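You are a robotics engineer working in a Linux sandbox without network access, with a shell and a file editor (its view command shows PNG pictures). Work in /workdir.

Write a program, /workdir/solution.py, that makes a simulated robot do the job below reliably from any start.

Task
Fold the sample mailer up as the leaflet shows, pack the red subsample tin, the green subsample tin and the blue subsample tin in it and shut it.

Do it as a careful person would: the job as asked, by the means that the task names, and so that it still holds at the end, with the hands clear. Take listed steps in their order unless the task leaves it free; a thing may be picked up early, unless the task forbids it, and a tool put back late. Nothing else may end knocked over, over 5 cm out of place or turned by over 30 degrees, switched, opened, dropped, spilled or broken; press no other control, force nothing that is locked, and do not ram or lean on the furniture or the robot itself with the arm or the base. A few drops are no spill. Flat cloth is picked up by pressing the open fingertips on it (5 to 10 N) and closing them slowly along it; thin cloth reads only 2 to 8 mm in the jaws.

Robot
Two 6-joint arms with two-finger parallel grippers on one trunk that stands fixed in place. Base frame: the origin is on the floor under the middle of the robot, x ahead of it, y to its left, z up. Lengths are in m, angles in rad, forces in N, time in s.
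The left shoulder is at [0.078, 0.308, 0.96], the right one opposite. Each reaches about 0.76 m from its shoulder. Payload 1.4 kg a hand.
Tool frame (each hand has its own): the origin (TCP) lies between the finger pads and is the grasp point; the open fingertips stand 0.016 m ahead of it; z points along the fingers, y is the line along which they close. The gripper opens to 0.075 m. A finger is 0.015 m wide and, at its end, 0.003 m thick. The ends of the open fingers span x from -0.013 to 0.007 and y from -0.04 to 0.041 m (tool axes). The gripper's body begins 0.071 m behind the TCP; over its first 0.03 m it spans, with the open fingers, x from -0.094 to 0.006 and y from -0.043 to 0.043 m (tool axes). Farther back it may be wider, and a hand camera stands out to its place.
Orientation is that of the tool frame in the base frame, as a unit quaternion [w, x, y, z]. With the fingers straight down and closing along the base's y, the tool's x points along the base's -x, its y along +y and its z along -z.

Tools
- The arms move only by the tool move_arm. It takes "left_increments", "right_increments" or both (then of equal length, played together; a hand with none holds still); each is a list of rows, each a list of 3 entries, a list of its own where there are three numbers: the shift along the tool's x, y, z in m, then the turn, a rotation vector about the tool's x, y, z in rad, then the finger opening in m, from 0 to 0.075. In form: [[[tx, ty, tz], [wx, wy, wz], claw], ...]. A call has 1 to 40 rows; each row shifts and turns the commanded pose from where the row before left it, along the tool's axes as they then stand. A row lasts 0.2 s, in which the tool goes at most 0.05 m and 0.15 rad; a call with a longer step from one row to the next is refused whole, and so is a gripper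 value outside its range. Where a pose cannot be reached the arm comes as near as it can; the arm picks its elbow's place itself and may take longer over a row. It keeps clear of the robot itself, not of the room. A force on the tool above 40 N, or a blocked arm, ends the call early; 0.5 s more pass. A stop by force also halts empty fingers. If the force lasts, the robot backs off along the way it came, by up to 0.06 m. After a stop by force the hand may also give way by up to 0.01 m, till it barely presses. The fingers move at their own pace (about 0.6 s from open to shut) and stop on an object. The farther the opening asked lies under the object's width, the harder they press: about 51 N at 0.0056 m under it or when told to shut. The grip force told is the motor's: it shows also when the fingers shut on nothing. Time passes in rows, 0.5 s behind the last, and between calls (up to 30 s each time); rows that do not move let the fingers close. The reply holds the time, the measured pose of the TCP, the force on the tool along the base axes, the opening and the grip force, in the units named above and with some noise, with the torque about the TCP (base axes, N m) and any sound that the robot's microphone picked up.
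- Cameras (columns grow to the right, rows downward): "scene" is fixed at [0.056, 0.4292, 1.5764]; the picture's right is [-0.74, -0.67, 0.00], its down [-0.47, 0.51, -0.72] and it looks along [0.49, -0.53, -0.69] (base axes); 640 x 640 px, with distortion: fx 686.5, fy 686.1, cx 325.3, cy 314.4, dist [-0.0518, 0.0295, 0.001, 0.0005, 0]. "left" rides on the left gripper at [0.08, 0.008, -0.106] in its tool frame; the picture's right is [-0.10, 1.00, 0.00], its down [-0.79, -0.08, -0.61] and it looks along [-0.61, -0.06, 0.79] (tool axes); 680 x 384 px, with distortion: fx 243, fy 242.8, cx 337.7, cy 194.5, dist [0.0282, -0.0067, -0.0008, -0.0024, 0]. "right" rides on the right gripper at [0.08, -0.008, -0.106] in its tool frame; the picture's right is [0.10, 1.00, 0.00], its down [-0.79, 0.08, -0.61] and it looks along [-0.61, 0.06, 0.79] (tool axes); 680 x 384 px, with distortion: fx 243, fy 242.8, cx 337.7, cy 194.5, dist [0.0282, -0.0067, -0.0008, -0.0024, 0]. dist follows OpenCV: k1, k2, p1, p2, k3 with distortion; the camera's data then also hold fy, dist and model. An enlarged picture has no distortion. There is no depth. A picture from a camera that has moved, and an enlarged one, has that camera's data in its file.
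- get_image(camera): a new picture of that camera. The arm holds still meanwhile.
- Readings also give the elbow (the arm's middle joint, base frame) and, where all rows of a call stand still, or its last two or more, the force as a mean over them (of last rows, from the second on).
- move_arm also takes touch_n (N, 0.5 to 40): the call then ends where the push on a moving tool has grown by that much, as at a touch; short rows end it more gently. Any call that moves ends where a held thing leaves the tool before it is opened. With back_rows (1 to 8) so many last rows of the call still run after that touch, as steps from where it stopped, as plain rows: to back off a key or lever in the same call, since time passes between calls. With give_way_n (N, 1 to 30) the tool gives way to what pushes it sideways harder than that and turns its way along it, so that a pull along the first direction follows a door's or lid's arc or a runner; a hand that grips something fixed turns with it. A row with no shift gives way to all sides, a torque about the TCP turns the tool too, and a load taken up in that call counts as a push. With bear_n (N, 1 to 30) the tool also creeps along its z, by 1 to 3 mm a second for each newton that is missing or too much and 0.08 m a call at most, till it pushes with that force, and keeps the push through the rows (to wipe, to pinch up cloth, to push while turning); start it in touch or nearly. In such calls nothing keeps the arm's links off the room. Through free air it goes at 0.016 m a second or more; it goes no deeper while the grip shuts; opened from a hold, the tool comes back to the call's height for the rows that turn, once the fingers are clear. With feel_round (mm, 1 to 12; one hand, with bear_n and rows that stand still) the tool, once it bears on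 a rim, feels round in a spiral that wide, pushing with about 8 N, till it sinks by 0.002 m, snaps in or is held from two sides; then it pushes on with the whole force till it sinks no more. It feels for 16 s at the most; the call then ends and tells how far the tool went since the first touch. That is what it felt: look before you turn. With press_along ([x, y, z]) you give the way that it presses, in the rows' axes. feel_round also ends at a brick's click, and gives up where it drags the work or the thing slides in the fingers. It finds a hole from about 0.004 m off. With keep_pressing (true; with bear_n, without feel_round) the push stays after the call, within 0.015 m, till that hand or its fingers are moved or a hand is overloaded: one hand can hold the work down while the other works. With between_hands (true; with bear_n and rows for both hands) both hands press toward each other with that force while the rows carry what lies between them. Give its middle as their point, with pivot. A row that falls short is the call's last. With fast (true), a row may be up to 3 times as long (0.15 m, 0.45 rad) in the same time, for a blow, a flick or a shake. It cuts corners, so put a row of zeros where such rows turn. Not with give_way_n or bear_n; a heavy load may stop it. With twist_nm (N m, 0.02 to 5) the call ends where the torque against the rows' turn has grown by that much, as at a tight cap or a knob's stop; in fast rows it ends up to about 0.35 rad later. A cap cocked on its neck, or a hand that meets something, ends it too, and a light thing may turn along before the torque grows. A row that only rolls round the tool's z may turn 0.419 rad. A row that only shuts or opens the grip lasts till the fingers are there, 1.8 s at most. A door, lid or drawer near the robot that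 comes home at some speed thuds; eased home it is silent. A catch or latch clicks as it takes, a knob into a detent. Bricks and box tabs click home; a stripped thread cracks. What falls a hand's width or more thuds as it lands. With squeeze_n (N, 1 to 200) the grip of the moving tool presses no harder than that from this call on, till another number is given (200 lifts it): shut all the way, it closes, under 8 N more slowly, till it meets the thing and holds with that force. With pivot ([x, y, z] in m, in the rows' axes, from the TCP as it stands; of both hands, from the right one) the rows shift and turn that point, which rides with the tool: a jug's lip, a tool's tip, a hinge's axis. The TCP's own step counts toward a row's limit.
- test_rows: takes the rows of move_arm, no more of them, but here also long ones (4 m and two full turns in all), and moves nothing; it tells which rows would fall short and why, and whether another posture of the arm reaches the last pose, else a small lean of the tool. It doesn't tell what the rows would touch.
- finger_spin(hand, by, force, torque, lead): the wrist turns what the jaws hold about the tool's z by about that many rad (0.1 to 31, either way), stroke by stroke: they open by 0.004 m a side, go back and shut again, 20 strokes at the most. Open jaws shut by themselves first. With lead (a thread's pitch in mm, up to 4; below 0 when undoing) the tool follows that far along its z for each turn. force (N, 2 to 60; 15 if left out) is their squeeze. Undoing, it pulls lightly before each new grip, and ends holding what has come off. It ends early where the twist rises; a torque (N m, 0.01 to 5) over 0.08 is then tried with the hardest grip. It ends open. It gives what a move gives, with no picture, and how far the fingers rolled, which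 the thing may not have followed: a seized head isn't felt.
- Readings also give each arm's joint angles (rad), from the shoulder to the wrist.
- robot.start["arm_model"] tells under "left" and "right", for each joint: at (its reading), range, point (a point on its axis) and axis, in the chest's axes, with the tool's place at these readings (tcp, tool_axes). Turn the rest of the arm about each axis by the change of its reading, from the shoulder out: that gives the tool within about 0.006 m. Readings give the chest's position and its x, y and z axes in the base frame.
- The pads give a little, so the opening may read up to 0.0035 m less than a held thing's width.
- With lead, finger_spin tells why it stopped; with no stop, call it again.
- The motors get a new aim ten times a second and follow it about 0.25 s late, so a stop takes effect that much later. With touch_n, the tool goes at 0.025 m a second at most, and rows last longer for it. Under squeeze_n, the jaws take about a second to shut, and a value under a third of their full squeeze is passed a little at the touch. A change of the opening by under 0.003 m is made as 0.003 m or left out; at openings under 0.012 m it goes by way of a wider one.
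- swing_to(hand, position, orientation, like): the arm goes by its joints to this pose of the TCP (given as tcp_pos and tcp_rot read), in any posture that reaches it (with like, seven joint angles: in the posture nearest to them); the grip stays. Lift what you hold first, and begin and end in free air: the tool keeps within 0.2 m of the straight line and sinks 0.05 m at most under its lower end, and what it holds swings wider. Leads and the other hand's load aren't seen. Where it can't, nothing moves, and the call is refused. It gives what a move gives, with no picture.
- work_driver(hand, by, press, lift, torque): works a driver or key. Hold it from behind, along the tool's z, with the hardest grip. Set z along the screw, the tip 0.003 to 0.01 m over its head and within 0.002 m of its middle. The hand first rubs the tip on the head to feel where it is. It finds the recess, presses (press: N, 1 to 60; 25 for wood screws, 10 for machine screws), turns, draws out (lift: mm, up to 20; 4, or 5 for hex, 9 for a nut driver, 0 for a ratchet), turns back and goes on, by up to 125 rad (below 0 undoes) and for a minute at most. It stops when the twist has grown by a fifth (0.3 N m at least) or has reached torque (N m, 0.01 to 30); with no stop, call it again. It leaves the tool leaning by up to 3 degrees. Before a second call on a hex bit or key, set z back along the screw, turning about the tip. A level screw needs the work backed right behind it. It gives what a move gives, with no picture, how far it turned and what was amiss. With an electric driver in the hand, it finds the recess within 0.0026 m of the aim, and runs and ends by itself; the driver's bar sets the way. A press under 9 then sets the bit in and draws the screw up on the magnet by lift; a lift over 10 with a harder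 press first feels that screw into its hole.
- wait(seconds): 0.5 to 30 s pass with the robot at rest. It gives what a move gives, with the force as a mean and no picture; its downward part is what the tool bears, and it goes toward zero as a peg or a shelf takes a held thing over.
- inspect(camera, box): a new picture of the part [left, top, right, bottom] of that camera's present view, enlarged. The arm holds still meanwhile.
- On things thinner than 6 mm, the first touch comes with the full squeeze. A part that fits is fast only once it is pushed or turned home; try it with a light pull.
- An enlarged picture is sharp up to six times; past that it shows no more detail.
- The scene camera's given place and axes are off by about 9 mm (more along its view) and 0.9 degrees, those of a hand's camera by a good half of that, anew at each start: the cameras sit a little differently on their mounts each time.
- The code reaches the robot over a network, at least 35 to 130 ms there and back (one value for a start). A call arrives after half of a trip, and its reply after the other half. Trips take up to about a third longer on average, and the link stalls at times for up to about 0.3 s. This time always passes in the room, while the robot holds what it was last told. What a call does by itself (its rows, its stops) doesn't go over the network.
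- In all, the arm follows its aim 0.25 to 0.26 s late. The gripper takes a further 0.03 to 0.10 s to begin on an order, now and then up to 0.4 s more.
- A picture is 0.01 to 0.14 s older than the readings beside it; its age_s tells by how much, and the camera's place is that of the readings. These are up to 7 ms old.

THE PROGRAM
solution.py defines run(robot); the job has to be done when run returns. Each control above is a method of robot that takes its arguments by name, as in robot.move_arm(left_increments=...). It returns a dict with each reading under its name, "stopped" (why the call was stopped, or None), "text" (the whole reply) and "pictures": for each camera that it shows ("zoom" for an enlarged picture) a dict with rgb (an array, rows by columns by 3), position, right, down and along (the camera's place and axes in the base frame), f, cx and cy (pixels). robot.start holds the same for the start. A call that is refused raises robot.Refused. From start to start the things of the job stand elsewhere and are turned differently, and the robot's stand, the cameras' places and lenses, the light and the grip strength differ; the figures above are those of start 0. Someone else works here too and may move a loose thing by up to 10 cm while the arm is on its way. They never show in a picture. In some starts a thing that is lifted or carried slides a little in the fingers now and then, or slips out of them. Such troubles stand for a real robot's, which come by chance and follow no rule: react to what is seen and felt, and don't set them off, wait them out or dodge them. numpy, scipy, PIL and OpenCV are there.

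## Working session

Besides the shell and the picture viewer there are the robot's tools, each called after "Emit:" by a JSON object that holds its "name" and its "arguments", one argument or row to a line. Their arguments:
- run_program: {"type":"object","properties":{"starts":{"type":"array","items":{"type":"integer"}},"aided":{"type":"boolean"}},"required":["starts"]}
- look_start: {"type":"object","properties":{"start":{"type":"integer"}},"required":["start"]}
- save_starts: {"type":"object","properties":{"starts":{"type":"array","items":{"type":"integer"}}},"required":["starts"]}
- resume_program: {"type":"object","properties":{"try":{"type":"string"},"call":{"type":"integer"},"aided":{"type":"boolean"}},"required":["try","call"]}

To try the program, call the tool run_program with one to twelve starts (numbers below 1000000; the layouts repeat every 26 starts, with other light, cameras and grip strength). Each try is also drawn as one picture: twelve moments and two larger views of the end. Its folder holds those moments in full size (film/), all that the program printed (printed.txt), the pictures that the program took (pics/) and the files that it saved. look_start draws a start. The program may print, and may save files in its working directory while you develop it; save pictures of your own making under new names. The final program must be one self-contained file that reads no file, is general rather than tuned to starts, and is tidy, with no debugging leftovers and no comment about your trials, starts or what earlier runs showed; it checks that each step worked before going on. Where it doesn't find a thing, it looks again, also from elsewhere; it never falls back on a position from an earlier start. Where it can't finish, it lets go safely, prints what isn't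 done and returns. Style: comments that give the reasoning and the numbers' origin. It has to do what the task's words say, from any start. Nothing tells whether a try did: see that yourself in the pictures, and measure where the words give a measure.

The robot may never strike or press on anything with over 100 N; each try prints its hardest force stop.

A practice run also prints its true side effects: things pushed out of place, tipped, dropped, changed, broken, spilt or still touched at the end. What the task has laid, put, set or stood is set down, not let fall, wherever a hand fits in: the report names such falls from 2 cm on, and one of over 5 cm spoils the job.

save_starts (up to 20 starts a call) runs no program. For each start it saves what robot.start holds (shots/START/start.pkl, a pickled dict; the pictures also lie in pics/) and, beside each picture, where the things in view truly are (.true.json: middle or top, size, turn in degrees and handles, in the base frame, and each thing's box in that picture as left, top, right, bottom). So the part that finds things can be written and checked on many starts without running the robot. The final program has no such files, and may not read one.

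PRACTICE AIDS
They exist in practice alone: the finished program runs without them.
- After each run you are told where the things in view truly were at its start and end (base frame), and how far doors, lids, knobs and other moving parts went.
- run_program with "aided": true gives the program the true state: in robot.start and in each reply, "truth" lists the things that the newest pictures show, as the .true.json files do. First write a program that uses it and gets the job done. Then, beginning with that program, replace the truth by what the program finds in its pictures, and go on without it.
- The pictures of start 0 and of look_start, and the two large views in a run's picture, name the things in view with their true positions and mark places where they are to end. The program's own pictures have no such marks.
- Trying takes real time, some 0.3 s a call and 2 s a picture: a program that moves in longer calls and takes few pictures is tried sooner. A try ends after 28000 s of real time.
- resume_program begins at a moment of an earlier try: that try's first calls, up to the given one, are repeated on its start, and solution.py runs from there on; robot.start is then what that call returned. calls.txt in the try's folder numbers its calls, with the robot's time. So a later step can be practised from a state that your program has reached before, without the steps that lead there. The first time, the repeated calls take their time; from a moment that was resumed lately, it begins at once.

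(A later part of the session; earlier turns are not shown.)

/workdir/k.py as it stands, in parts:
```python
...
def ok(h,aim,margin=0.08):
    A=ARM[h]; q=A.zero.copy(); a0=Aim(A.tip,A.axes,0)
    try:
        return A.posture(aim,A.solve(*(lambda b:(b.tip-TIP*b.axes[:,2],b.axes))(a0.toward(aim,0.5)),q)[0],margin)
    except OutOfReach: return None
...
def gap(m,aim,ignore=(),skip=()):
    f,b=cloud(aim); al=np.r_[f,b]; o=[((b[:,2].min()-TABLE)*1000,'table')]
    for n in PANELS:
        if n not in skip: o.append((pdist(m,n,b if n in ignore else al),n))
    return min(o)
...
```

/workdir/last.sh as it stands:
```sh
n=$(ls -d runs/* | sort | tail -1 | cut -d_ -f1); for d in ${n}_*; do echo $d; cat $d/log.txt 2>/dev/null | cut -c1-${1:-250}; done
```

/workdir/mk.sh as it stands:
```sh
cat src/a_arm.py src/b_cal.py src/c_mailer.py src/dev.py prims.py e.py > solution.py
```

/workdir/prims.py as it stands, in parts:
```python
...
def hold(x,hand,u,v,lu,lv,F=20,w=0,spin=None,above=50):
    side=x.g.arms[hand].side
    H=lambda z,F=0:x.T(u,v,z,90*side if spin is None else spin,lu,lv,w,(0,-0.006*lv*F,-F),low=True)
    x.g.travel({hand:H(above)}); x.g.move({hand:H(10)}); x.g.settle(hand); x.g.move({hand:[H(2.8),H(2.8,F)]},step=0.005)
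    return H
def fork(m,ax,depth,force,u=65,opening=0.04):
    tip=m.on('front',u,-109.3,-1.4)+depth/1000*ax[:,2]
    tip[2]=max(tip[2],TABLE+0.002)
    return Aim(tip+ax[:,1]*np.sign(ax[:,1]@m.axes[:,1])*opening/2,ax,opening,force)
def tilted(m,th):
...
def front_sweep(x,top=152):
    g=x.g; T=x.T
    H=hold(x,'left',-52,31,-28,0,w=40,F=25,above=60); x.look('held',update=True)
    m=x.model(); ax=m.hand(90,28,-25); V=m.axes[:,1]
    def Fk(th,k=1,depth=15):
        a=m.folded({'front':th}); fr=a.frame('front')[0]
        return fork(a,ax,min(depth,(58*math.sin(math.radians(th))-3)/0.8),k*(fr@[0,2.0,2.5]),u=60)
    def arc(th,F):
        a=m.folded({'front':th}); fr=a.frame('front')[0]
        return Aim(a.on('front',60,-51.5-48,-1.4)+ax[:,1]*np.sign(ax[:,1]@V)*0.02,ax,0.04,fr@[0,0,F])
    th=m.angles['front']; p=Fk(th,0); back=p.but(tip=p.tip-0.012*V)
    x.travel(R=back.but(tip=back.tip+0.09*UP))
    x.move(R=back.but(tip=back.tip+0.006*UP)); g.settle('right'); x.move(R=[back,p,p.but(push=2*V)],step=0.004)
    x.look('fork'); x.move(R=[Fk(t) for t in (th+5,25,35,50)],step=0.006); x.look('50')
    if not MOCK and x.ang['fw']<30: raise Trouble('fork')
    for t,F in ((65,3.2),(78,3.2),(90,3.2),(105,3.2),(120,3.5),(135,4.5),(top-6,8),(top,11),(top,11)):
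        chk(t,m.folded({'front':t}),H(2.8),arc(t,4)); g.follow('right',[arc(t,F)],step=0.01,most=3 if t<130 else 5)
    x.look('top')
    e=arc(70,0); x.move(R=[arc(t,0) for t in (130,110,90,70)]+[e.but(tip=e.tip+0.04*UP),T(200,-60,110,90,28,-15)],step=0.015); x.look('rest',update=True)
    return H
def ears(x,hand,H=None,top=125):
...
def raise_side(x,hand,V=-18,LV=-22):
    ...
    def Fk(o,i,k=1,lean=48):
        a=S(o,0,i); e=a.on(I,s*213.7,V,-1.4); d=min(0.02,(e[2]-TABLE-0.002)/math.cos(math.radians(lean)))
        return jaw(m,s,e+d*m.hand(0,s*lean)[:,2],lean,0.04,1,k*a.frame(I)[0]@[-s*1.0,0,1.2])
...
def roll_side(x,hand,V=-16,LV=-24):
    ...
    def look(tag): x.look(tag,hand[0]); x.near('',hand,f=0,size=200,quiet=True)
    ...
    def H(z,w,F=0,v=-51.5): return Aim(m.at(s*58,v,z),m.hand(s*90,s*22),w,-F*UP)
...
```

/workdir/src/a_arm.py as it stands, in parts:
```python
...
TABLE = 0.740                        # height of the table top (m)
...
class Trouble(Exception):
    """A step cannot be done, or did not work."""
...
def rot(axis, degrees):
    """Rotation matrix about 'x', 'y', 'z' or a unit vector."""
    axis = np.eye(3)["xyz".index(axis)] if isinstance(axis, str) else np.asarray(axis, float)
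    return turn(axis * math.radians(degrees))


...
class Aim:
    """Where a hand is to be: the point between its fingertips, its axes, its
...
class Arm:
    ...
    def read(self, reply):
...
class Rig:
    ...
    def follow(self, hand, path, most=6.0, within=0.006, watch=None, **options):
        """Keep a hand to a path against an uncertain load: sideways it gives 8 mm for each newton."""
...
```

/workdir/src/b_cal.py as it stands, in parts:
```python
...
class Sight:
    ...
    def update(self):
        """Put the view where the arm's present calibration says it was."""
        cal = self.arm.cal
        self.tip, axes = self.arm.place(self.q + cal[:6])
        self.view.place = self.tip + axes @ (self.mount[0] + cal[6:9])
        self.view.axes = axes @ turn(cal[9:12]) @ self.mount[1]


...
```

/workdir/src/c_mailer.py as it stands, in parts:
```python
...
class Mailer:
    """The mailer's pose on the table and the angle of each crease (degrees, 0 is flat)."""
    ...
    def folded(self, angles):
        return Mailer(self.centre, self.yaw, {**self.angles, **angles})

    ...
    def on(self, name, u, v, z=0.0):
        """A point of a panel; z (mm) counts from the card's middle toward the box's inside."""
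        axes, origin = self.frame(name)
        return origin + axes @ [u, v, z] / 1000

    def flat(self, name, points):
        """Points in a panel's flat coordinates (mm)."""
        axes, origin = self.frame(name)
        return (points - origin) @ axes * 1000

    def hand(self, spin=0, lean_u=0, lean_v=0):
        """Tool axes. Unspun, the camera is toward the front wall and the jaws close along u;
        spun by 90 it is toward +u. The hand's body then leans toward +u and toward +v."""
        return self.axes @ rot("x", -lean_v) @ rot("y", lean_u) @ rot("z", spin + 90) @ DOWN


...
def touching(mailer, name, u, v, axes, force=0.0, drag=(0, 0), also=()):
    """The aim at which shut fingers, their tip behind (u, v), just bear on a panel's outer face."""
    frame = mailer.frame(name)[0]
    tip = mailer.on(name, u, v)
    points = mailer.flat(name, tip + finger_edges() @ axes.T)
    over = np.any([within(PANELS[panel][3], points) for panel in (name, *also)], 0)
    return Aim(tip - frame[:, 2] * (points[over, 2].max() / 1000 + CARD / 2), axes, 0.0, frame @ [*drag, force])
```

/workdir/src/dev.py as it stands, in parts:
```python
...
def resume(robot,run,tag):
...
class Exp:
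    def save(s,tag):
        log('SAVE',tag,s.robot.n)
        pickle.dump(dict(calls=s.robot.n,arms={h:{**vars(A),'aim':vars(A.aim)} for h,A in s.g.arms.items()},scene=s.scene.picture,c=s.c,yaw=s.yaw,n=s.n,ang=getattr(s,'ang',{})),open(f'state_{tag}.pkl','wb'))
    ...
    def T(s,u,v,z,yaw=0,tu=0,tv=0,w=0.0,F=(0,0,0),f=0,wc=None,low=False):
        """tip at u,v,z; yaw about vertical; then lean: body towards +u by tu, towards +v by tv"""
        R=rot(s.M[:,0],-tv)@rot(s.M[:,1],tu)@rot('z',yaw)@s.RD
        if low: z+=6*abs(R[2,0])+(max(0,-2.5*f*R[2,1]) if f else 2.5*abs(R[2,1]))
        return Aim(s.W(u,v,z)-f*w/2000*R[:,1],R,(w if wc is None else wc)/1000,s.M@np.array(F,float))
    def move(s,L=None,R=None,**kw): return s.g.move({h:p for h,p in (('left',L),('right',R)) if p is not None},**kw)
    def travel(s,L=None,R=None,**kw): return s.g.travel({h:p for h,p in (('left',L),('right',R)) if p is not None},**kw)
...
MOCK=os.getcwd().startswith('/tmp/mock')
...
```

```bash
cd /workdir && python3 - <<'E'
s=open('prims.py').read()
s=s.replace("    tip[2]=max(tip[2],TABLE+0.002)\n","    tip-=ax[:,2]*max(0,TABLE+0.003+0.006*abs(ax[2,0])+0.0025*abs(ax[2,1])-tip[2])/-ax[2,2]\n")
s=s.replace("x.g.travel({hand:H(above)}); x.g.move({hand:H(10)});","x.g.travel({hand:H(above)}); x.g.move({hand:H(10)},step=0.008);")
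open('prims.py','w').write(s)
E
sh mk.sh && python3 mock.py 15 | tail -1
```

```text
15 ok 112 150
```

Emit:
{"name": "resume_program", "arguments": {
  "try": "043_start15",
  "call": 50,
  "aided": true
}}

```text
start 15: the program crashed; ended at 107 s after 15 calls; force stops 0; side effects: mailer is still touched; mailer front is still touched; mailer back is still touched; picture: runs/049_start15/film.png
truly, at the start (base frame, m): sample mailer middle [0.427, -0.042, 0.741], turned -97.0 degrees; subsample tin middle [0.498, 0.216, 0.749], turned -120.0 degrees; sample mailer inside top [0.431, -0.042, 0.743], turned -97.0 degrees; subsample tin middle [0.609, 0.157, 0.749], turned -179.0 degrees; subsample tin middle [0.563, -0.313, 0.749], turned -100.0 degrees; sample mailer left front ear middle [0.361, 0.079, 0.741], turned to -0.0 degrees (shut 90.0, open 0.0); sample mailer left inner wall middle [0.448, 0.144, 0.741], turned to -0.0 degrees (shut 90.0, open 0.0); sample mailer left wall top middle [0.445, 0.112, 0.741], turned to -0.0 degrees (shut 90.0, open 0.0); sample mailer left outer wall middle [0.441, 0.08, 0.741], turned to -0.0 degrees (shut 90.0, open 0.0); sample mailer right front ear middle [0.336, -0.144, 0.741], turned to -0.0 degrees (shut 90.0, open 0.0); sample mailer front wall middle [0.347, -0.032, 0.741], turned to 0.0 degrees (shut 90.0, open 0.0); sample mailer right outer wall middle [0.413, -0.163, 0.741], turned to -0.0 degrees (shut 90.0, open 0.0); sample mailer left back ear middle [0.518, 0.061, 0.741], turned to 0.0 degrees (shut 90.0, open 0.0); sample mailer right wall top middle [0.409, -0.195, 0.741], turned to -0.0 degrees (shut 90.0, open 0.0); sample mailer right inner wall middle [0.406, -0.227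, 0.741], turned to -0.0 degrees (shut 90.0, open 0.0); sample mailer right back ear middle [0.493, -0.162, 0.741], turned to 0.0 degrees (shut 90.0, open 0.0)
truly, at the end (base frame, m): sample mailer middle [0.43, -0.041, 0.742], turned -94.0 degrees; sample mailer inside top [0.434, -0.042, 0.743], turned -94.0 degrees; subsample tin middle [0.609, 0.157, 0.749], turned -179.0 degrees; subsample tin middle [0.563, -0.313, 0.749], turned -100.0 degrees; sample mailer right front ear middle [0.345, -0.147, 0.754], turned to 0.1 degrees (shut 90.0, open 0.0); sample mailer left back ear middle [0.516, 0.065, 0.751], turned to 0.3 degrees (shut 90.0, open 0.0); sample mailer left outer wall middle [0.439, 0.081, 0.742], turned to 0.7 degrees (shut 90.0, open 0.0); sample mailer front wall middle [0.352, -0.035, 0.754], turned to 24.4 degrees (shut 90.0, open 0.0); sample mailer back wall middle [0.508, -0.048, 0.751], turned to 19.9 degrees (shut 90.0, open 0.0); sample mailer left wall top middle [0.442, 0.113, 0.743], turned to -0.8 degrees (shut 90.0, open 0.0); sample mailer right outer wall middle [0.42, -0.164, 0.742], turned to 0.6 degrees (shut 90.0, open 0.0); sample mailer left front ear middle [0.362, 0.077, 0.754], turned to 0.0 degrees (shut 90.0, open 0.0); sample mailer left inner wall middle [0.444, 0.144, 0.749], turned to 13.4 degrees (shut 90.0, open 0.0); sample mailer left lid wing middle [0.591, 0.049, 0.778], turned to 0.5 degrees (shut 90.0, open 0.0); sample mailer right wall top middle [0.418, -0.196, 0.742], turned to -0.7 degrees (shut 90.0, open 0.0); sample mailer lid middle [0.582, -0.053, 0.778], turned to 0.3 degrees (shut 90.0, open 0.0)
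truly, parts that move: sample mailer left front ear turns from 90 (shut) to 0 (open) degrees: -0 at the start, -0 to -0 on the way, 0 at the end; sample mailer left inner wall turns from 90 (shut) to 0 (open) degrees: -0 at the start, -0 to 13.4 on the way, 13.4 at the end; sample mailer left wall top turns from 90 (shut) to 0 (open) degrees: -0 at the start, -0.8 to -0 on the way, -0.8 at the end; sample mailer left outer wall turns from 90 (shut) to 0 (open) degrees: -0 at the start, -0 to 1.2 on the way, 0.7 at the end; sample mailer right front ear turns from 90 (shut) to 0 (open) degrees: -0 at the start, -0 to 0.1 on the way, 0.1 at the end; sample mailer front wall turns from 90 (shut) to 0 (open) degrees: 0 at the start, 0 to 24.4 on the way, 24.4 at the end; sample mailer right outer wall turns from 90 (shut) to 0 (open) degrees: -0 at the start, -0 to 1.1 on the way, 0.6 at the end; sample mailer left back ear turns from 90 (shut) to 0 (open) degrees: 0 at the start, 0 to 0.3 on the way, 0.3 at the end
Traceback (most recent call last):
  File "solution.py", line 942, in run
    front_sweep(x); x.save('c'); wing_sweep(x); x.save('d')
    ~~~~~~~~~~~^^^
  File "solution.py", line 867, in front_sweep
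    if not MOCK and x.ang['fw']<30: raise Trouble('fork')
                                    ^^^^^^^^^^^^^^^^^^^^^
<run_path>.Trouble: fork
```

```bash
cd /workdir && sh last.sh
```

```text
runs/049_start15
b | l e[1 -5 -1] w0.0 g41 F[4 8 -0] P[0.0 0.0 0.0] | r e[2 0 1] w0.0 g42 F[-0 -7 -1] P[0.0 0.0 0.0] | M[435, -41, 769] -96 t32 bw=32 fw=11 liw=13 riw=13
held | l e[4 -3 -6] w40.2 g1 F[4 3 27] P[0.0 -0.0 -25.0] | r e[2 1 1] w0.0 g42 F[-2 -5 -1] P[0.0 0.0 0.0] | M[427, -40, 742] -96 t0 bw=20 fw=11 liw=13 riw=13
fork | l e[4 -3 -7] w40.0 g1 F[3 2 26] P[0.0 -0.0 -25.0] | r e[-2 -0 0] w40.2 g1 F[1 -5 1] P[-0.0 2.0 0.0] | M[427, -40, 742] -96 t0 bw=20 fw=11 liw=13
50 | l e[4 -2 -7] w40.0 g0 F[2 4 26] P[0.0 -0.0 -25.0] | r e[8 -14 -14] w40.4 g2 F[0 -6 -6] P[0.0 3.2 0.1] | M[430, -41, 742] -95 t0 bw=20 fw=24 liw=13
```

```bash
cd /workdir && python3 - <<'E'
s=open('prims.py').read()
s=s.replace("k*(fr@[0,2.0,2.5]),u=60)","k*(fr@[0,np.interp(th,(20,50),(2.5,1.0)),np.interp(th,(10,18,50),(2.5,4,3.2))]),u=60)")
s=s.replace("x.look('fork'); x.move(R=[Fk(t) for t in (th+5,25,35,50)],step=0.006); x.look('50')","g.follow('right',[Fk(t) for t in (th+7,27,38)],step=0.006,most=3); x.look('38'); g.follow('right',[Fk(50)],step=0.006,most=3)")
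s=s.replace("H=hold(x,'left',-52,31,-28,0,w=40,F=25,above=60)","H=hold(x,'left',-52,27,-28,0,w=40,F=27,above=60)")
open('prims.py','w').write(s)
E
sh mk.sh && python3 mock.py 15 | head -8
```

```text
   65 R.tip/front X7
   78 R.tip/front X10
   105 R.tip/front X0
   120 L.body/front 2, R.tip/front X1, LR body 23
   135 L.fing/front 2, LR body 17
   146 L.fing/front X4, LR body 13
   152 L.tip/front X4, L.fing/front 0, LR body 10
   30 L.body/front 4
```

Emit:
{"name": "resume_program", "arguments": {
  "try": "043_start15",
  "call": 50,
  "aided": true
}}

```text
start 15: the program crashed; ended at 115 s after 24 calls; force stops 0; side effects: mailer is still touched; mailer front is still touched; picture: runs/050_start15/film.png
truly, at the start (base frame, m): sample mailer middle [0.427, -0.042, 0.741], turned -97.0 degrees; subsample tin middle [0.498, 0.216, 0.749], turned -120.0 degrees; sample mailer inside top [0.431, -0.042, 0.743], turned -97.0 degrees; subsample tin middle [0.609, 0.157, 0.749], turned -179.0 degrees; subsample tin middle [0.563, -0.313, 0.749], turned -100.0 degrees; sample mailer left front ear middle [0.361, 0.079, 0.741], turned to -0.0 degrees (shut 90.0, open 0.0); sample mailer left inner wall middle [0.448, 0.144, 0.741], turned to -0.0 degrees (shut 90.0, open 0.0); sample mailer left wall top middle [0.445, 0.112, 0.741], turned to -0.0 degrees (shut 90.0, open 0.0); sample mailer left outer wall middle [0.441, 0.08, 0.741], turned to -0.0 degrees (shut 90.0, open 0.0); sample mailer right front ear middle [0.336, -0.144, 0.741], turned to -0.0 degrees (shut 90.0, open 0.0); sample mailer front wall middle [0.347, -0.032, 0.741], turned to 0.0 degrees (shut 90.0, open 0.0); sample mailer right outer wall middle [0.413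, -0.163, 0.741], turned to -0.0 degrees (shut 90.0, open 0.0); sample mailer left back ear middle [0.518, 0.061, 0.741], turned to 0.0 degrees (shut 90.0, open 0.0); sample mailer right wall top middle [0.409, -0.195, 0.741], turned to -0.0 degrees (shut 90.0, open 0.0); sample mailer right inner wall middle [0.406, -0.227, 0.741], turned to -0.0 degrees (shut 90.0, open 0.0); sample mailer right back ear middle [0.493, -0.162, 0.741], turned to 0.0 degrees (shut 90.0, open 0.0)
truly, at the end (base frame, m): sample mailer middle [0.429, -0.04, 0.741], turned -95.0 degrees; sample mailer inside top [0.433, -0.041, 0.743], turned -95.0 degrees; subsample tin middle [0.609, 0.157, 0.749], turned -179.0 degrees; subsample tin middle [0.563, -0.313, 0.749], turned -100.0 degrees; sample mailer right front ear middle [0.346, -0.146, 0.758], turned to 0.1 degrees (shut 90.0, open 0.0); sample mailer left outer wall middle [0.44, 0.082, 0.742], turned to 0.7 degrees (shut 90.0, open 0.0); sample mailer left back ear middle [0.514, 0.065, 0.756], turned to 0.3 degrees (shut 90.0, open 0.0); sample mailer front wall middle [0.355, -0.034, 0.758], turned to 35.6 degrees (shut 90.0, open 0.0); sample mailer back wall middle [0.506, -0.047, 0.756], turned to 30.6 degrees (shut 90.0, open 0.0); sample mailer left wall top middle [0.442, 0.114, 0.742], turned to -0.8 degrees (shut 90.0, open 0.0); sample mailer left front ear middle [0.365, 0.078, 0.758], turned to 0.0 degrees (shut 90.0, open 0.0); sample mailer right outer wall middle [0.419, -0.162, 0.742], turned to 0.7 degrees (shut 90.0, open 0.0); sample mailer left inner wall middle [0.445, 0.145, 0.749], turned to 13.4 degrees (shut 90.0, open 0.0); sample mailer left lid wing middle [0.582, 0.05, 0.797], turned to 0.5 degrees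 (shut 90.0, open 0.0); sample mailer right wall top middle [0.416, -0.194, 0.742], turned to -0.7 degrees (shut 90.0, open 0.0); sample mailer lid middle [0.573, -0.052, 0.797], turned to 0.3 degrees (shut 90.0, open 0.0)
truly, parts that move: sample mailer left front ear turns from 90 (shut) to 0 (open) degrees: -0 at the start, -0 to -0 on the way, 0 at the end; sample mailer left inner wall turns from 90 (shut) to 0 (open) degrees: -0 at the start, -0 to 13.4 on the way, 13.4 at the end; sample mailer left wall top turns from 90 (shut) to 0 (open) degrees: -0 at the start, -0.8 to -0 on the way, -0.8 at the end; sample mailer left outer wall turns from 90 (shut) to 0 (open) degrees: -0 at the start, -0 to 1.2 on the way, 0.7 at the end; sample mailer right front ear turns from 90 (shut) to 0 (open) degrees: -0 at the start, -0 to 0.1 on the way, 0.1 at the end; sample mailer front wall turns from 90 (shut) to 0 (open) degrees: 0 at the start, 0 to 35.6 on the way, 35.6 at the end; sample mailer right outer wall turns from 90 (shut) to 0 (open) degrees: -0 at the start, -0 to 1.1 on the way, 0.7 at the end; sample mailer left back ear turns from 90 (shut) to 0 (open) degrees: 0 at the start, 0 to 0.3 on the way, 0.3 at the end
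Traceback (most recent call last):
  File "solution.py", line 942, in run
    front_sweep(x); x.save('c'); wing_sweep(x); x.save('d')
    ~~~~~~~~~~~^^^
  File "solution.py", line 867, in front_sweep
    if not MOCK and x.ang['fw']<30: raise Trouble('fork')
                                    ^^^^^^^^^^^^^^^^^^^^^
<run_path>.Trouble: fork
```

```bash
cd /workdir && sh last.sh
```

```text
runs/050_start15
b | l e[1 -5 -1] w0.0 g41 F[4 8 -0] P[0.0 0.0 0.0] | r e[2 0 1] w0.0 g42 F[-0 -7 -1] P[0.0 0.0 0.0] | M[435, -41, 769] -96 t32 bw=32 fw=11 liw=13 riw=13
held | l e[2 -6 -9] w40.0 g0 F[5 3 28] P[-0.0 0.0 -27.0] | r e[2 1 1] w0.0 g42 F[-2 -5 -1] P[0.0 0.0 0.0] | M[427, -40, 741] -96 t0 bw=31 fw=11 liw=13 riw=13
38 | l e[1 -5 -9] w40.0 g0 F[3 2 27] P[-0.0 0.0 -27.0] | r e[5 -8 -6] w40.6 g3 F[2 -8 -6] P[-1.7 5.9 2.0] | M[428, -40, 742] -95 t0 bw=31 fw=26 liw=13
```

```bash
cd /workdir && python3 - <<'E'
s=open('prims.py').read()
s=s.replace("g.follow('right',[Fk(t) for t in (th+7,27,38)],step=0.006,most=3); x.look('38'); g.follow('right',[Fk(50)],step=0.006,most=3)\n    if not MOCK and x.ang['fw']<30: raise Trouble('fork')","x.move(R=[Fk(th+4,depth=7),Fk(25,depth=8),Fk(38,depth=10),Fk(52,depth=13)],step=0.006); x.look('52')\n    if not MOCK and x.ang['fw']<28: raise Trouble('fork')")
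s=s.replace("-52,27,-28","-52,29,-28")
open('prims.py','w').write(s)
E
sh mk.sh && python3 mock.py 15 | tail -1
```

```text
15 ok 112 151
```

Emit:
{"name": "resume_program", "arguments": {
  "try": "043_start15",
  "call": 50,
  "aided": true
}}

```text
start 15: the program ran to its end; ended at 247 s after 132 calls; force stops 0; side effects: mailer front is still touched; picture: runs/051_start15/film.png
truly, at the start (base frame, m): sample mailer middle [0.427, -0.042, 0.741], turned -97.0 degrees; subsample tin middle [0.498, 0.216, 0.749], turned -120.0 degrees; sample mailer inside top [0.431, -0.042, 0.743], turned -97.0 degrees; subsample tin middle [0.609, 0.157, 0.749], turned -179.0 degrees; subsample tin middle [0.563, -0.313, 0.749], turned -100.0 degrees; sample mailer left front ear middle [0.361, 0.079, 0.741], turned to -0.0 degrees (shut 90.0, open 0.0); sample mailer left inner wall middle [0.448, 0.144, 0.741], turned to -0.0 degrees (shut 90.0, open 0.0); sample mailer left wall top middle [0.445, 0.112, 0.741], turned to -0.0 degrees (shut 90.0, open 0.0); sample mailer left outer wall middle [0.441, 0.08, 0.741], turned to -0.0 degrees (shut 90.0, open 0.0); sample mailer right front ear middle [0.336, -0.144, 0.741], turned to -0.0 degrees (shut 90.0, open 0.0); sample mailer front wall middle [0.347, -0.032, 0.741], turned to 0.0 degrees (shut 90.0, open 0.0); sample mailer right outer wall middle [0.413, -0.163, 0.741], turned to -0.0 degrees (shut 90.0, open 0.0); sample mailer left back ear middle [0.518, 0.061, 0.741], turned to 0.0 degrees (shut 90.0, open 0.0); sample mailer right wall top middle [0.409, -0.195, 0.741], turned to -0.0 degrees (shut 90.0, open 0.0); sample mailer right inner wall middle [0.406, -0.227, 0.741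], turned to -0.0 degrees (shut 90.0, open 0.0); sample mailer right back ear middle [0.493, -0.162, 0.741], turned to 0.0 degrees (shut 90.0, open 0.0)
truly, at the end (base frame, m): sample mailer middle [0.429, -0.04, 0.742], turned -97.0 degrees; subsample tin middle [0.498, 0.216, 0.749], turned -120.0 degrees; sample mailer inside top [0.433, -0.04, 0.743], turned -97.0 degrees; subsample tin middle [0.563, -0.313, 0.749], turned -100.0 degrees; sample mailer left front ear middle [0.384, 0.078, 0.769], turned to -18.8 degrees (shut 90.0, open 0.0); sample mailer front wall middle [0.378, -0.034, 0.77], turned to 89.9 degrees (shut 90.0, open 0.0); sample mailer right inner wall middle [0.409, -0.221, 0.757], turned to 14.5 degrees (shut 90.0, open 0.0); sample mailer right front ear middle [0.387, -0.135, 0.769], turned to 65.4 degrees (shut 90.0, open 0.0); sample mailer right wall top middle [0.412, -0.193, 0.742], turned to 14.0 degrees (shut 90.0, open 0.0); sample mailer left outer wall middle [0.443, 0.082, 0.742], turned to 0.8 degrees (shut 90.0, open 0.0); sample mailer right outer wall middle [0.415, -0.161, 0.742], turned to -0.0 degrees (shut 90.0, open 0.0); sample mailer right back ear middle [0.46, -0.143, 0.775], turned to 65.2 degrees (shut 90.0, open 0.0); sample mailer left wall top middle [0.447, 0.114, 0.742], turned to -0.8 degrees (shut 90.0, open 0.0); sample mailer left back ear middle [0.504, 0.065, 0.767], turned to -1.0 degrees (shut 90.0, open 0.0); sample mailer right lid wing middle [0.509, -0.153, 0.842], turned to -4.3 degrees (shut 90.0, open 0.0); sample mailer back wall middle [0.491, -0.047, 0.769], turned to 68.4 degrees (shut 90.0, open 0.0)
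truly, parts that move: sample mailer left front ear turns from 90 (shut) to 0 (open) degrees: -0 at the start, -37.6 to -0 on the way, -18.8 at the end; sample mailer left inner wall turns from 90 (shut) to 0 (open) degrees: -0 at the start, -0 to 13.4 on the way, 13.4 at the end; sample mailer left wall top turns from 90 (shut) to 0 (open) degrees: -0 at the start, -0.8 to -0 on the way, -0.8 at the end; sample mailer left outer wall turns from 90 (shut) to 0 (open) degrees: -0 at the start, -0 to 1.2 on the way, 0.8 at the end; sample mailer right front ear turns from 90 (shut) to 0 (open) degrees: -0 at the start, -37.6 to 124 on the way, 65.4 at the end; sample mailer front wall turns from 90 (shut) to 0 (open) degrees: 0 at the start, 0 to 150 on the way, 89.9 at the end; sample mailer right outer wall turns from 90 (shut) to 0 (open) degrees: -0 at the start, -0 to 10 on the way, -0 at the end; sample mailer left back ear turns from 90 (shut) to 0 (open) degrees: 0 at the start, -1.1 to 0.3 on the way, -1 at the end
```

```bash
cd /workdir && sh last.sh
```

```text
runs/051_start15
b | l e[1 -5 -1] w0.0 g41 F[4 8 -0] P[0.0 0.0 0.0] | r e[2 0 1] w0.0 g42 F[-0 -7 -1] P[0.0 0.0 0.0] | M[435, -41, 769] -96 t32 bw=32 fw=11 liw=13 riw=13
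held | l e[1 -4 -9] w40.0 g0 F[5 4 28] P[-0.0 -0.0 -27.0] | r e[2 1 1] w0.0 g42 F[-2 -5 -1] P[0.0 0.0 0.0] | M[427, -40, 741] -96 t0 bw=30 fw=11 liw=13 riw=13
52 | l e[1 -4 -9] w40.0 g0 F[2 4 28] P[-0.0 -0.0 -27.0] | r e[6 -13 -12] w40.6 g3 F[0 -7 -7] P[0.0 3.1 1.2] | M[429, -41, 742] -95 t0 bw=30 fw=31 liw=13
top | l e[1 -3 -9] w40.0 g0 F[2 3 28] P[-0.0 -0.0 -27.0] | r e[1 4 3] w40.0 g0 F[2 -12 15] P[-1.1 9.3 -12.2] | M[431, -42, 741] -94 t0 bw=30 fw=150 lfe=-38 rfe=-38 riw=13
rest | l e[1 -3 -9] w40.0 g0 F[2 2 28] P[-0.0 -0.0 -27.0] | r e[-0 2 1] w0.0 g41 F[-1 -1 -3] P[0.0 0.0 0.0] | M[431, -42, 741] -94 t0 bw=30 fw=81 lfe=-19 liw=13 rfe=-19 riw=13
SAVE c 82
held | l e[-1 -3 -5] w0.0 g41 F[1 1 24] P[0.0 -0.0 -22.0] | r e[-1 0 1] w0.0 g41 F[-2 0 -2] P[0.0 0.0 0.0] | M[431, -42, 741] -94 t0 bw=30 fw=81 lfe=-19 liw=13 rfe=-19 riw=13
89 | l e[-1 -4 -5] w0.0 g42 F[1 1 24] P[0.0 -0.0 -22.0] | r e[3 5 -3] w2.0 g55 F[1 6 10] P[-0.4 -2.0 -8.1] | M[428, -42, 741] -95 t0 bw=81 fw=81 l=8 lfe=-19 liw=13 rlw=-3 tf=-7
free | l e[0 -3 -4] w0.0 g42 F[2 4 -2] P[0.0 0.0 0.0] | r e[3 5 -3] w2.0 g54 F[1 6 13] P[-0.4 -2.0 -8.1] | M[428, -42, 742] -95 t0 bw=80 l=9 lfe=-19 liw=13 riw=13 rlw=-3
132 | l e[0 -4 -4] w0.0 g41 F[2 4 -1] P[0.0 0.0 0.0] | r e[2 -1 2] w2.0 g54 F[2 3 2] P[-0.3 0.2 0.2] | M[421, -43, 741] -93 t0 l=5 lfe=-19 liw=13 rfe=-19 rlw=-14
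top | l e[0 -4 -4] w0.0 g42 F[1 4 -1] P[0.0 0.0 0.0] | r e[-2 6 7] w2.1 g54 F[2 -1 5] P[0.1 2.7 -2.1] | M[426, -39, 741] -92 t0 fw=80 l=12 lfe=-19 liw=13 rbe=-7 rfe=-19 rlw=-20
rest | l e[0 -5 -4] w0.0 g42 F[2 4 -1] P[0.0 0.0 0.0] | r e[2 -3 -2] w40.0 g0 F[2 6 -0] P[0.0 0.0 0.0] | M[431, -41, 741] -97 t0 lfe=-19 liw=13 rfe=-19 riw=13 rlw=-4
SAVE d 119
pinch | l e[1 -4 -3] w2.6 g54 F[4 4 19] P[-0.0 0.0 -18.0] | M[430, -41, 742] -97 t0 bw=74 fw=90 lfe=-19 liw=13 riw=13 rlw=-4
right front ear | r e[2 -2 -1] w0.0 g41 F[2 0 3] P[1.2 -1.6 0.7] | M[430, -41, 742] -97 t0 bw=74 fw=90 lfe=-19 rfe=124 riw=13
rest | r e[-2 7 5] w0.0 g41 F[-1 -2 -3] P[0.0 0.0 0.0] | M[430, -41, 742] -97 t0 bw=74 fw=90 lfe=-19 rfe=65 riw=13
right back ear | r e[-1 1 3] w0.0 g41 F[4 -4 2] P[-0.4 -1.1 1.3] | M[430, -40, 742] -97 t0 bw=68 fw=90 lfe=-19 rbe=124 rfe=65 riw=13 rlw=-4
rest | r e[-1 6 6] w0.0 g42 F[-1 -1 -4] P[0.0 0.0 0.0] | M[430, -40, 742] -97 t0 bw=68 fw=90 lfe=-19 rbe=65 rfe=65 riw=13 rlw=-4
SAVE e 158
25 | r e[1 -2 -2] w40.2 g1 F[3 6 -4] P[-1.2 0.0 0.8] | M[430, -40, 742] -97 t0 bw=68 fw=89 lfe=-19 rbe=65 rfe=66 riw=37 rlw=-4 row=10 rwt=26
92 | r e[-1 1 -3] w40.0 g0 F[2 -4 1] P[-1.8 1.8 -1.6] | M[429, -40, 742] -97 t0 bw=68 fw=90 lfe=-19 liw=13 rbe=65 rfe=65 rlw=-4
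53 | r e[1 -1 -4] w40.0 g0 F[1 -3 1] P[-0.6 0.4 -1.4] | M[429, -40, 742] -97 t0 bw=68 fw=90 lfe=-19 liw=13 rbe=65 rfe=65 rlw=-4
75 | r e[7 -3 -9] w40.0 g0 F[1 -4 0] P[-0.1 -0.8 -0.3] | M[429, -40, 742] -97 t0 bw=68 fw=90 lfe=-19 liw=13 rbe=65 rfe=65 rlw=-4
98 | r e[5 -3 -7] w40.0 g0 F[3 -3 2] P[-0.4 1.8 -1.0] | M[429, -40, 742] -97 t0 bw=68 fw=90 lfe=-19 rbe=65 rfe=65 rlw=-4 rwt=14
rest | r e[1 4 -2] w40.0 g0 F[-1 -5 2] P[0.0 0.0 0.0] | M[429, -40, 742] -97 t0 bw=68 fw=90 lfe=-19 rbe=65 rfe=65 riw=14 rlw=-4 rwt=14
SAVE f 182
```

```bash
cd /workdir && cat > s1.py <<'E'
exec(open('k.py').read())
for c,yaw in (((0.43,-0.04),-97),((0.41,-0.02),-97)):
  m0=Mailer([*c,TABLE],yaw,{'front':85})
  print(c)
  for th in (58,70,90):
    a=m0.folded({'back':th}); o=[]
    for lu in (0,15,30,45,60):
      row=''
      for h,s in (('left',-1),('right',1)):
        q=Aim(a.on('tuck',s*35,51.5+186),rot(a.axes[:,0],th-90)@a.hand(s*90,s*lu),0.04)
        row+=('Y' if ok(h,q) is not None else '.')
      o.append(f'{lu}:{row}')
    print('  tuck',th,*o)
m=Mailer([0.43,-0.04,TABLE],-97,{'front':85,'back':90})
for wall,sv in (('back',1),('front',-1)):
  for t in (0,30,60,90,125,150,170):
    res=[]
    for sp in (0,30,60,90):
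      for lu in (0,12,25,38,50):
        for lv in (-45,-35,-25,-10,0,10):
          g=99
          for h,s in (('right',1),('left',-1)):
            name=f'{h} {wall} ear'; a=m.folded({name:t,**({f'{h} back ear':98} if sv<0 else {})})
            p=touching(a,name,s*122,sv*(51.5+18),a.hand(s*sp,s*lu,lv))
            off=abs(a.flat(name,p.tip)[2])
            if ok(h,p) is None or off>(16 if t<50 else 9): g=-1; break
            if h=='right': g,w=gap(a,p,ignore=(name,))
          if g>3: res.append((round(g),sp,lu,lv,round(off)))
    print(wall,t,len(res),sorted(res,reverse=True)[:9])
E
time python3 s1.py
```

```text
(0.43, -0.04)
  tuck 58 0:.. 15:.. 30:.. 45:.. 60:..
  tuck 70 0:.. 15:.. 30:.. 45:.. 60:.Y
  tuck 90 0:.. 15:.Y 30:.Y 45:YY 60:YY
(0.41, -0.02)
  tuck 58 0:.. 15:.. 30:.. 45:.. 60:..
  tuck 70 0:.. 15:.. 30:.. 45:.. 60:.Y
  tuck 90 0:.. 15:.Y 30:YY 45:YY 60:YY
back 0 5 [(15, 0, 50, 0, 7), (14, 0, 50, -10, 11), (13, 30, 50, 0, 10), (8, 30, 50, -10, 13), (4, 60, 50, 10, 8)]
back 30 6 [(15, 0, 50, 0, 7), (14, 0, 50, -10, 8), (10, 0, 50, -25, 8), (9, 30, 50, 10, 7), (9, 0, 50, 10, 7), (9, 0, 50, -35, 9)]
back 60 3 [(8, 0, 50, 10, 6), (7, 0, 50, 0, 6), (4, 0, 50, -10, 6)]
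back 90 4 [(10, 90, 50, -25, 5), (9, 90, 38, -25, 7), (5, 60, 38, -35, 7), (3, 0, 0, -45, 9)]
back 125 4 [(9, 90, 50, -25, 5), (9, 90, 38, -25, 6), (9, 90, 25, -25, 8), (4, 60, 38, -35, 6)]
back 150 6 [(6, 90, 50, -35, 4), (6, 90, 38, -35, 4), (6, 90, 12, -25, 7), (5, 90, 25, -35, 5), (5, 90, 12, -35, 5), (4, 90, 0, -35, 7)]
back 170 2 [(6, 90, 0, -35, 4), (5, 90, 12, -35, 4)]
front 0 48 [(19, 0, 38, -35, 14), (19, 0, 25, -35, 13), (19, 0, 12, -35, 11), (18, 30, 25, -35, 11), (17, 0, 0, -35, 12), (16, 60, 25, -25, 10), (16, 0, 12, -45, 7), (16, 0, 0, -45, 6), (15, 90, 38, 0, 12)]
front 30 57 [(15, 0, 50, 0, 14), (15, 0, 38, -10, 15), (14, 90, 25, -10, 13), (14, 90, 25, -45, 4), (14, 0, 50, -10, 12), (14, 0, 25, -25, 12), (14, 0, 12, -25, 15), (14, 0, 0, -35, 14), (13, 90, 50, 0, 9)]
front 60 36 [(15, 90, 38, -10, 9), (15, 30, 25, -35, 9), (15, 0, 38, -25, 6), (15, 0, 25, -25, 7), (14, 90, 50, 10, 8), (14, 90, 50, 0, 6), (14, 90, 50, -10, 6), (14, 90, 38, -25, 6), (14, 90, 38, -35, 6)]
front 90 26 [(16, 90, 38, 0, 7), (15, 90, 50, 0, 5), (15, 90, 38, -10, 7), (15, 60, 38, -25, 8), (15, 0, 38, -35, 3), (14, 90, 50, -10, 5), (14, 30, 38, -35, 5), (12, 0, 50, -35, 3), (11, 60, 38, -35, 8)]
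front 125 11 [(16, 90, 38, 0, 9), (15, 90, 50, 0, 6), (11, 90, 50, -10, 7), (10, 0, 50, -35, 6), (8, 90, 50, 10, 5), (7, 90, 38, 10, 6), (6, 60, 50, -10, 5), (6, 60, 50, -25, 5), (6, 60, 38, -10, 5)]
front 150 4 [(8, 90, 38, 0, 8), (7, 90, 50, 0, 5), (4, 90, 50, 10, 4), (3, 60, 50, -10, 4)]
front 170 2 [(3, 90, 25, 10, 4), (3, 90, 0, 0, 8)]
real	0m18.268s
user	0m17.815s
sys	0m0.382s
```

```bash
cd /workdir && cat > e.py <<'E'
def run(robot):
    x=resume(robot,'051','d'); x.ang.update(bw=74,fw=80)
    x.travel(L=x.T(-120,-20,120,-90,-24,-5,40))
    hold(x,'left',-55,0,-26,-4,w=40,F=25,above=90); x.look('held',update=True)
    ears(x,'right'); x.save('e')
    if MOCK: x.ang.update(rfe=90,rbe=90,riw=13)
    raise_side(x,'right'); x.save('f')
    if MOCK: x.ang.update(row=50,rwt=4,riw=55)
    roll_side(x,'right')
E
sh mk.sh && python3 mock.py 15
```

```text
   right back ear 40 R.body/right wing 6
   25 3 28 R.tip/right inner X15
   45 3 28 R.tip/right inner X24
   94 8 45 R.tip/right inner X1
   94 15 60 R.tip/right inner X2, LR tip 16
   94 18 80 R.tip/right inner X3
   25 5 40 R.tip/right inner X22
   90 15 60 LR tip 22
   80 8 45 R.tip/right inner X0
   88 25 102 R.tip/right inner X33
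   88 40 102 R.tip/right inner X29
15 ok 64 81
```

Emit:
{"name": "resume_program", "arguments": {
  "try": "051_start15",
  "call": 119,
  "aided": true
}}

```text
start 15: the program ran to its end; ended at 274 s after 95 calls; force stops 1, the hardest at 40 N; side effects: mailer is still touched; mailer right roll is still touched; mailer right inner is still touched; picture: runs/052_start15/film.png
truly, at the start (base frame, m): sample mailer middle [0.427, -0.042, 0.741], turned -97.0 degrees; subsample tin middle [0.498, 0.216, 0.749], turned -120.0 degrees; sample mailer inside top [0.431, -0.042, 0.743], turned -97.0 degrees; subsample tin middle [0.609, 0.157, 0.749], turned -179.0 degrees; subsample tin middle [0.563, -0.313, 0.749], turned -100.0 degrees; sample mailer left front ear middle [0.361, 0.079, 0.741], turned to -0.0 degrees (shut 90.0, open 0.0); sample mailer left inner wall middle [0.448, 0.144, 0.741], turned to -0.0 degrees (shut 90.0, open 0.0); sample mailer left wall top middle [0.445, 0.112, 0.741], turned to -0.0 degrees (shut 90.0, open 0.0); sample mailer left outer wall middle [0.441, 0.08, 0.741], turned to -0.0 degrees (shut 90.0, open 0.0); sample mailer right front ear middle [0.336, -0.144, 0.741], turned to -0.0 degrees (shut 90.0, open 0.0); sample mailer front wall middle [0.347, -0.032, 0.741], turned to 0.0 degrees (shut 90.0, open 0.0); sample mailer right outer wall middle [0.413, -0.163, 0.741], turned to -0.0 degrees (shut 90.0, open 0.0); sample mailer left back ear middle [0.518, 0.061, 0.741], turned to 0.0 degrees (shut 90.0, open 0.0); sample mailer right wall top middle [0.409, -0.195, 0.741], turned to -0.0 degrees (shut 90.0, open 0.0); sample mailer right inner wall middle [0.406, -0.227, 0.741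], turned to -0.0 degrees (shut 90.0, open 0.0); sample mailer right back ear middle [0.493, -0.162, 0.741], turned to 0.0 degrees (shut 90.0, open 0.0)
truly, at the end (base frame, m): sample mailer middle [0.437, 0.001, 0.741], turned -98.0 degrees; sample mailer inside top [0.441, 0.001, 0.743], turned -98.0 degrees; subsample tin middle [0.609, 0.157, 0.749], turned -179.0 degrees; subsample tin middle [0.563, -0.313, 0.749], turned -100.0 degrees; sample mailer right inner wall middle [0.416, -0.149, 0.776], turned to 31.6 degrees (shut 90.0, open 0.0); sample mailer right wall top middle [0.416, -0.15, 0.745], turned to 63.1 degrees (shut 90.0, open 0.0); sample mailer right front ear middle [0.373, -0.1, 0.771], turned to 32.3 degrees (shut 90.0, open 0.0); sample mailer right outer wall middle [0.42, -0.12, 0.741], turned to -0.1 degrees (shut 90.0, open 0.0); sample mailer front wall middle [0.377, 0.01, 0.769], turned to 71.5 degrees (shut 90.0, open 0.0); sample mailer back wall middle [0.498, -0.007, 0.769], turned to 68.5 degrees (shut 90.0, open 0.0); sample mailer left outer wall middle [0.453, 0.123, 0.742], turned to 0.2 degrees (shut 90.0, open 0.0); sample mailer right back ear middle [0.465, -0.103, 0.775], turned to 65.6 degrees (shut 90.0, open 0.0); sample mailer left front ear middle [0.385, 0.121, 0.765], turned to -17.8 degrees (shut 90.0, open 0.0); sample mailer left back ear middle [0.513, 0.104, 0.767], turned to -1.0 degrees (shut 90.0, open 0.0); sample mailer left wall top middle [0.458, 0.155, 0.742], turned to -0.2 degrees (shut 90.0, open 0.0); sample mailer lid middle [0.527, -0.011, 0.842], turned to 0.4 degrees (shut 90.0, open 0.0)
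truly, parts that move: sample mailer left front ear turns from 90 (shut) to 0 (open) degrees: -0 at the start, -37.6 to -0 on the way, -17.8 at the end; sample mailer left inner wall turns from 90 (shut) to 0 (open) degrees: -0 at the start, -0 to 13.4 on the way, 13.4 at the end; sample mailer left wall top turns from 90 (shut) to 0 (open) degrees: -0 at the start, -0.8 to -0 on the way, -0.2 at the end; sample mailer left outer wall turns from 90 (shut) to 0 (open) degrees: -0 at the start, -0 to 1.2 on the way, 0.2 at the end; sample mailer right front ear turns from 90 (shut) to 0 (open) degrees: -0 at the start, -37.6 to 62.9 on the way, 32.3 at the end; sample mailer front wall turns from 90 (shut) to 0 (open) degrees: 0 at the start, 0 to 150 on the way, 71.5 at the end; sample mailer right outer wall turns from 90 (shut) to 0 (open) degrees: -0 at the start, -0.1 to 15.7 on the way, -0.1 at the end; sample mailer left back ear turns from 90 (shut) to 0 (open) degrees: 0 at the start, -1.1 to 0.3 on the way, -1 at the end
```

```bash
cd /workdir && sh last.sh | sed 's/ lfe=-19//; s/ liw=13//; s/ rlw=-4//'
```

```text
runs/052_start15
held | l e[2 -3 -6] w39.5 g0 F[2 0 25] P[0.0 0.6 -25.0] | r e[3 -6 -2] w40.0 g0 F[0 4 -0] P[0.0 0.0 0.0] | M[431, -41, 741] -97 t0 bw=77 fw=80 riw=13
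right front ear | r e[1 -9 -4] w0.0 g42 F[2 -2 2] P[-1.8 1.9 0.1] | M[431, -40, 741] -97 t0 bw=77 fw=75 rfe=32 riw=13
rest | r e[1 10 3] w0.0 g41 F[-2 0 -3] P[0.0 0.0 0.0] | M[431, -40, 741] -97 t0 bw=77 fw=75 rfe=32 riw=13
right back ear | r e[-1 1 2] w0.0 g42 F[3 -5 3] P[0.3 -0.7 1.1] | M[430, -40, 741] -97 t0 bw=69 fw=75 rbe=124 rfe=32 riw=13
rest | r e[1 5 8] w0.0 g42 F[-1 -1 -2] P[0.0 0.0 0.0] | M[430, -40, 741] -97 t0 bw=69 fw=75 rbe=66 riw=13
SAVE e 162
25 | r e[1 -3 -0] w40.2 g1 F[4 3 -4] P[-1.2 -0.0 0.8] | M[430, -40, 741] -97 t0 bw=69 fw=71 rbe=66 rfe=34 riw=36 row=16 rwt=18
92 | r e[1 -0 -3] w40.0 g0 F[2 -6 1] P[-1.2 2.0 -1.1] | M[430, -39, 741] -97 t0 bw=69 fw=72 lfe=-18 rbe=66 rfe=35
53 | r e[1 -0 -6] w40.0 g0 F[3 -3 1] P[-0.9 1.1 -0.0] | M[430, -39, 741] -97 t0 bw=69 fw=72 lfe=-18 rbe=66 rfe=35
75 | r e[4 -3 -6] w40.0 g0 F[2 -3 1] P[0.4 -1.1 -0.5] | M[430, -39, 741] -97 t0 bw=69 fw=72 lfe=-18 rbe=66 rfe=35
98 | r e[5 -3 -6] w40.0 g0 F[5 -5 1] P[-0.2 1.4 -0.6] | M[430, -39, 741] -97 t0 bw=69 fw=72 lfe=-18 rbe=66 rfe=35 rwt=13
rest | r e[-1 3 -1] w40.0 g0 F[-1 -5 -0] P[0.0 0.0 0.0] | M[430, -39, 741] -97 t0 bw=69 fw=72 lfe=-18 rbe=66 rfe=35 riw=14 rwt=13
SAVE f 188
STOPPED stopped in row 5 (right hand): the force on the tool passed its limit at 40 N (the readings are from after the stop); the commanded pose is now the measured one
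111 | r e[27 -4 -13] w62.3 g2 F[7 -3 2] P[-0.5 -1.9 -2.9] | M[434, -17, 741] -95 t0 bw=69 fw=72 lfe=-18 rbe=66 rfe=35 riw=35 row=5 rwt=40
127 | r e[17 -10 -13] w62.3 g2 F[6 -2 0] P[-1.7 -2.8 -1.7] | M[434, -14, 741] -96 t0 bw=69 fw=72 lfe=-18 rbe=66 rfe=35 riw=35 row=6 rwt=39
142 | r e[10 -7 -5] w62.3 g3 F[8 -4 3] P[-4.7 -1.5 -3.1] | M[434, -14, 741] -96 t0 bw=69 fw=72 lfe=-18 rbe=66 rfe=35 riw=34 row=8 rwt=40
SAVE g 205
40 | r e[25 -3 -7] w40.3 g4 F[12 -4 4] P[-3.9 -2.3 -3.4] | M[437, -4, 741] -96 t0 bw=69 fw=72 lfe=-18 rbe=66 rfe=35 riw=31 row=4 rwt=56
shut | r e[18 -6 -7] w15.6 g1 F[6 -3 3] P[-0.0 0.0 -3.0] | M[437, 1, 741] -97 t0 bw=68 fw=71 lfe=-18 rbe=66 rfe=25 riw=32 row=7 rwt=52
push | r e[20 -10 -12] w2.6 g28 F[3 2 7] P[-2.0 -0.0 -10.0] | M[437, 1, 741] -98 t0 bw=68 fw=72 lfe=-18 rbe=66 rfe=32 riw=32 rwt=63
SAVE h 214
```

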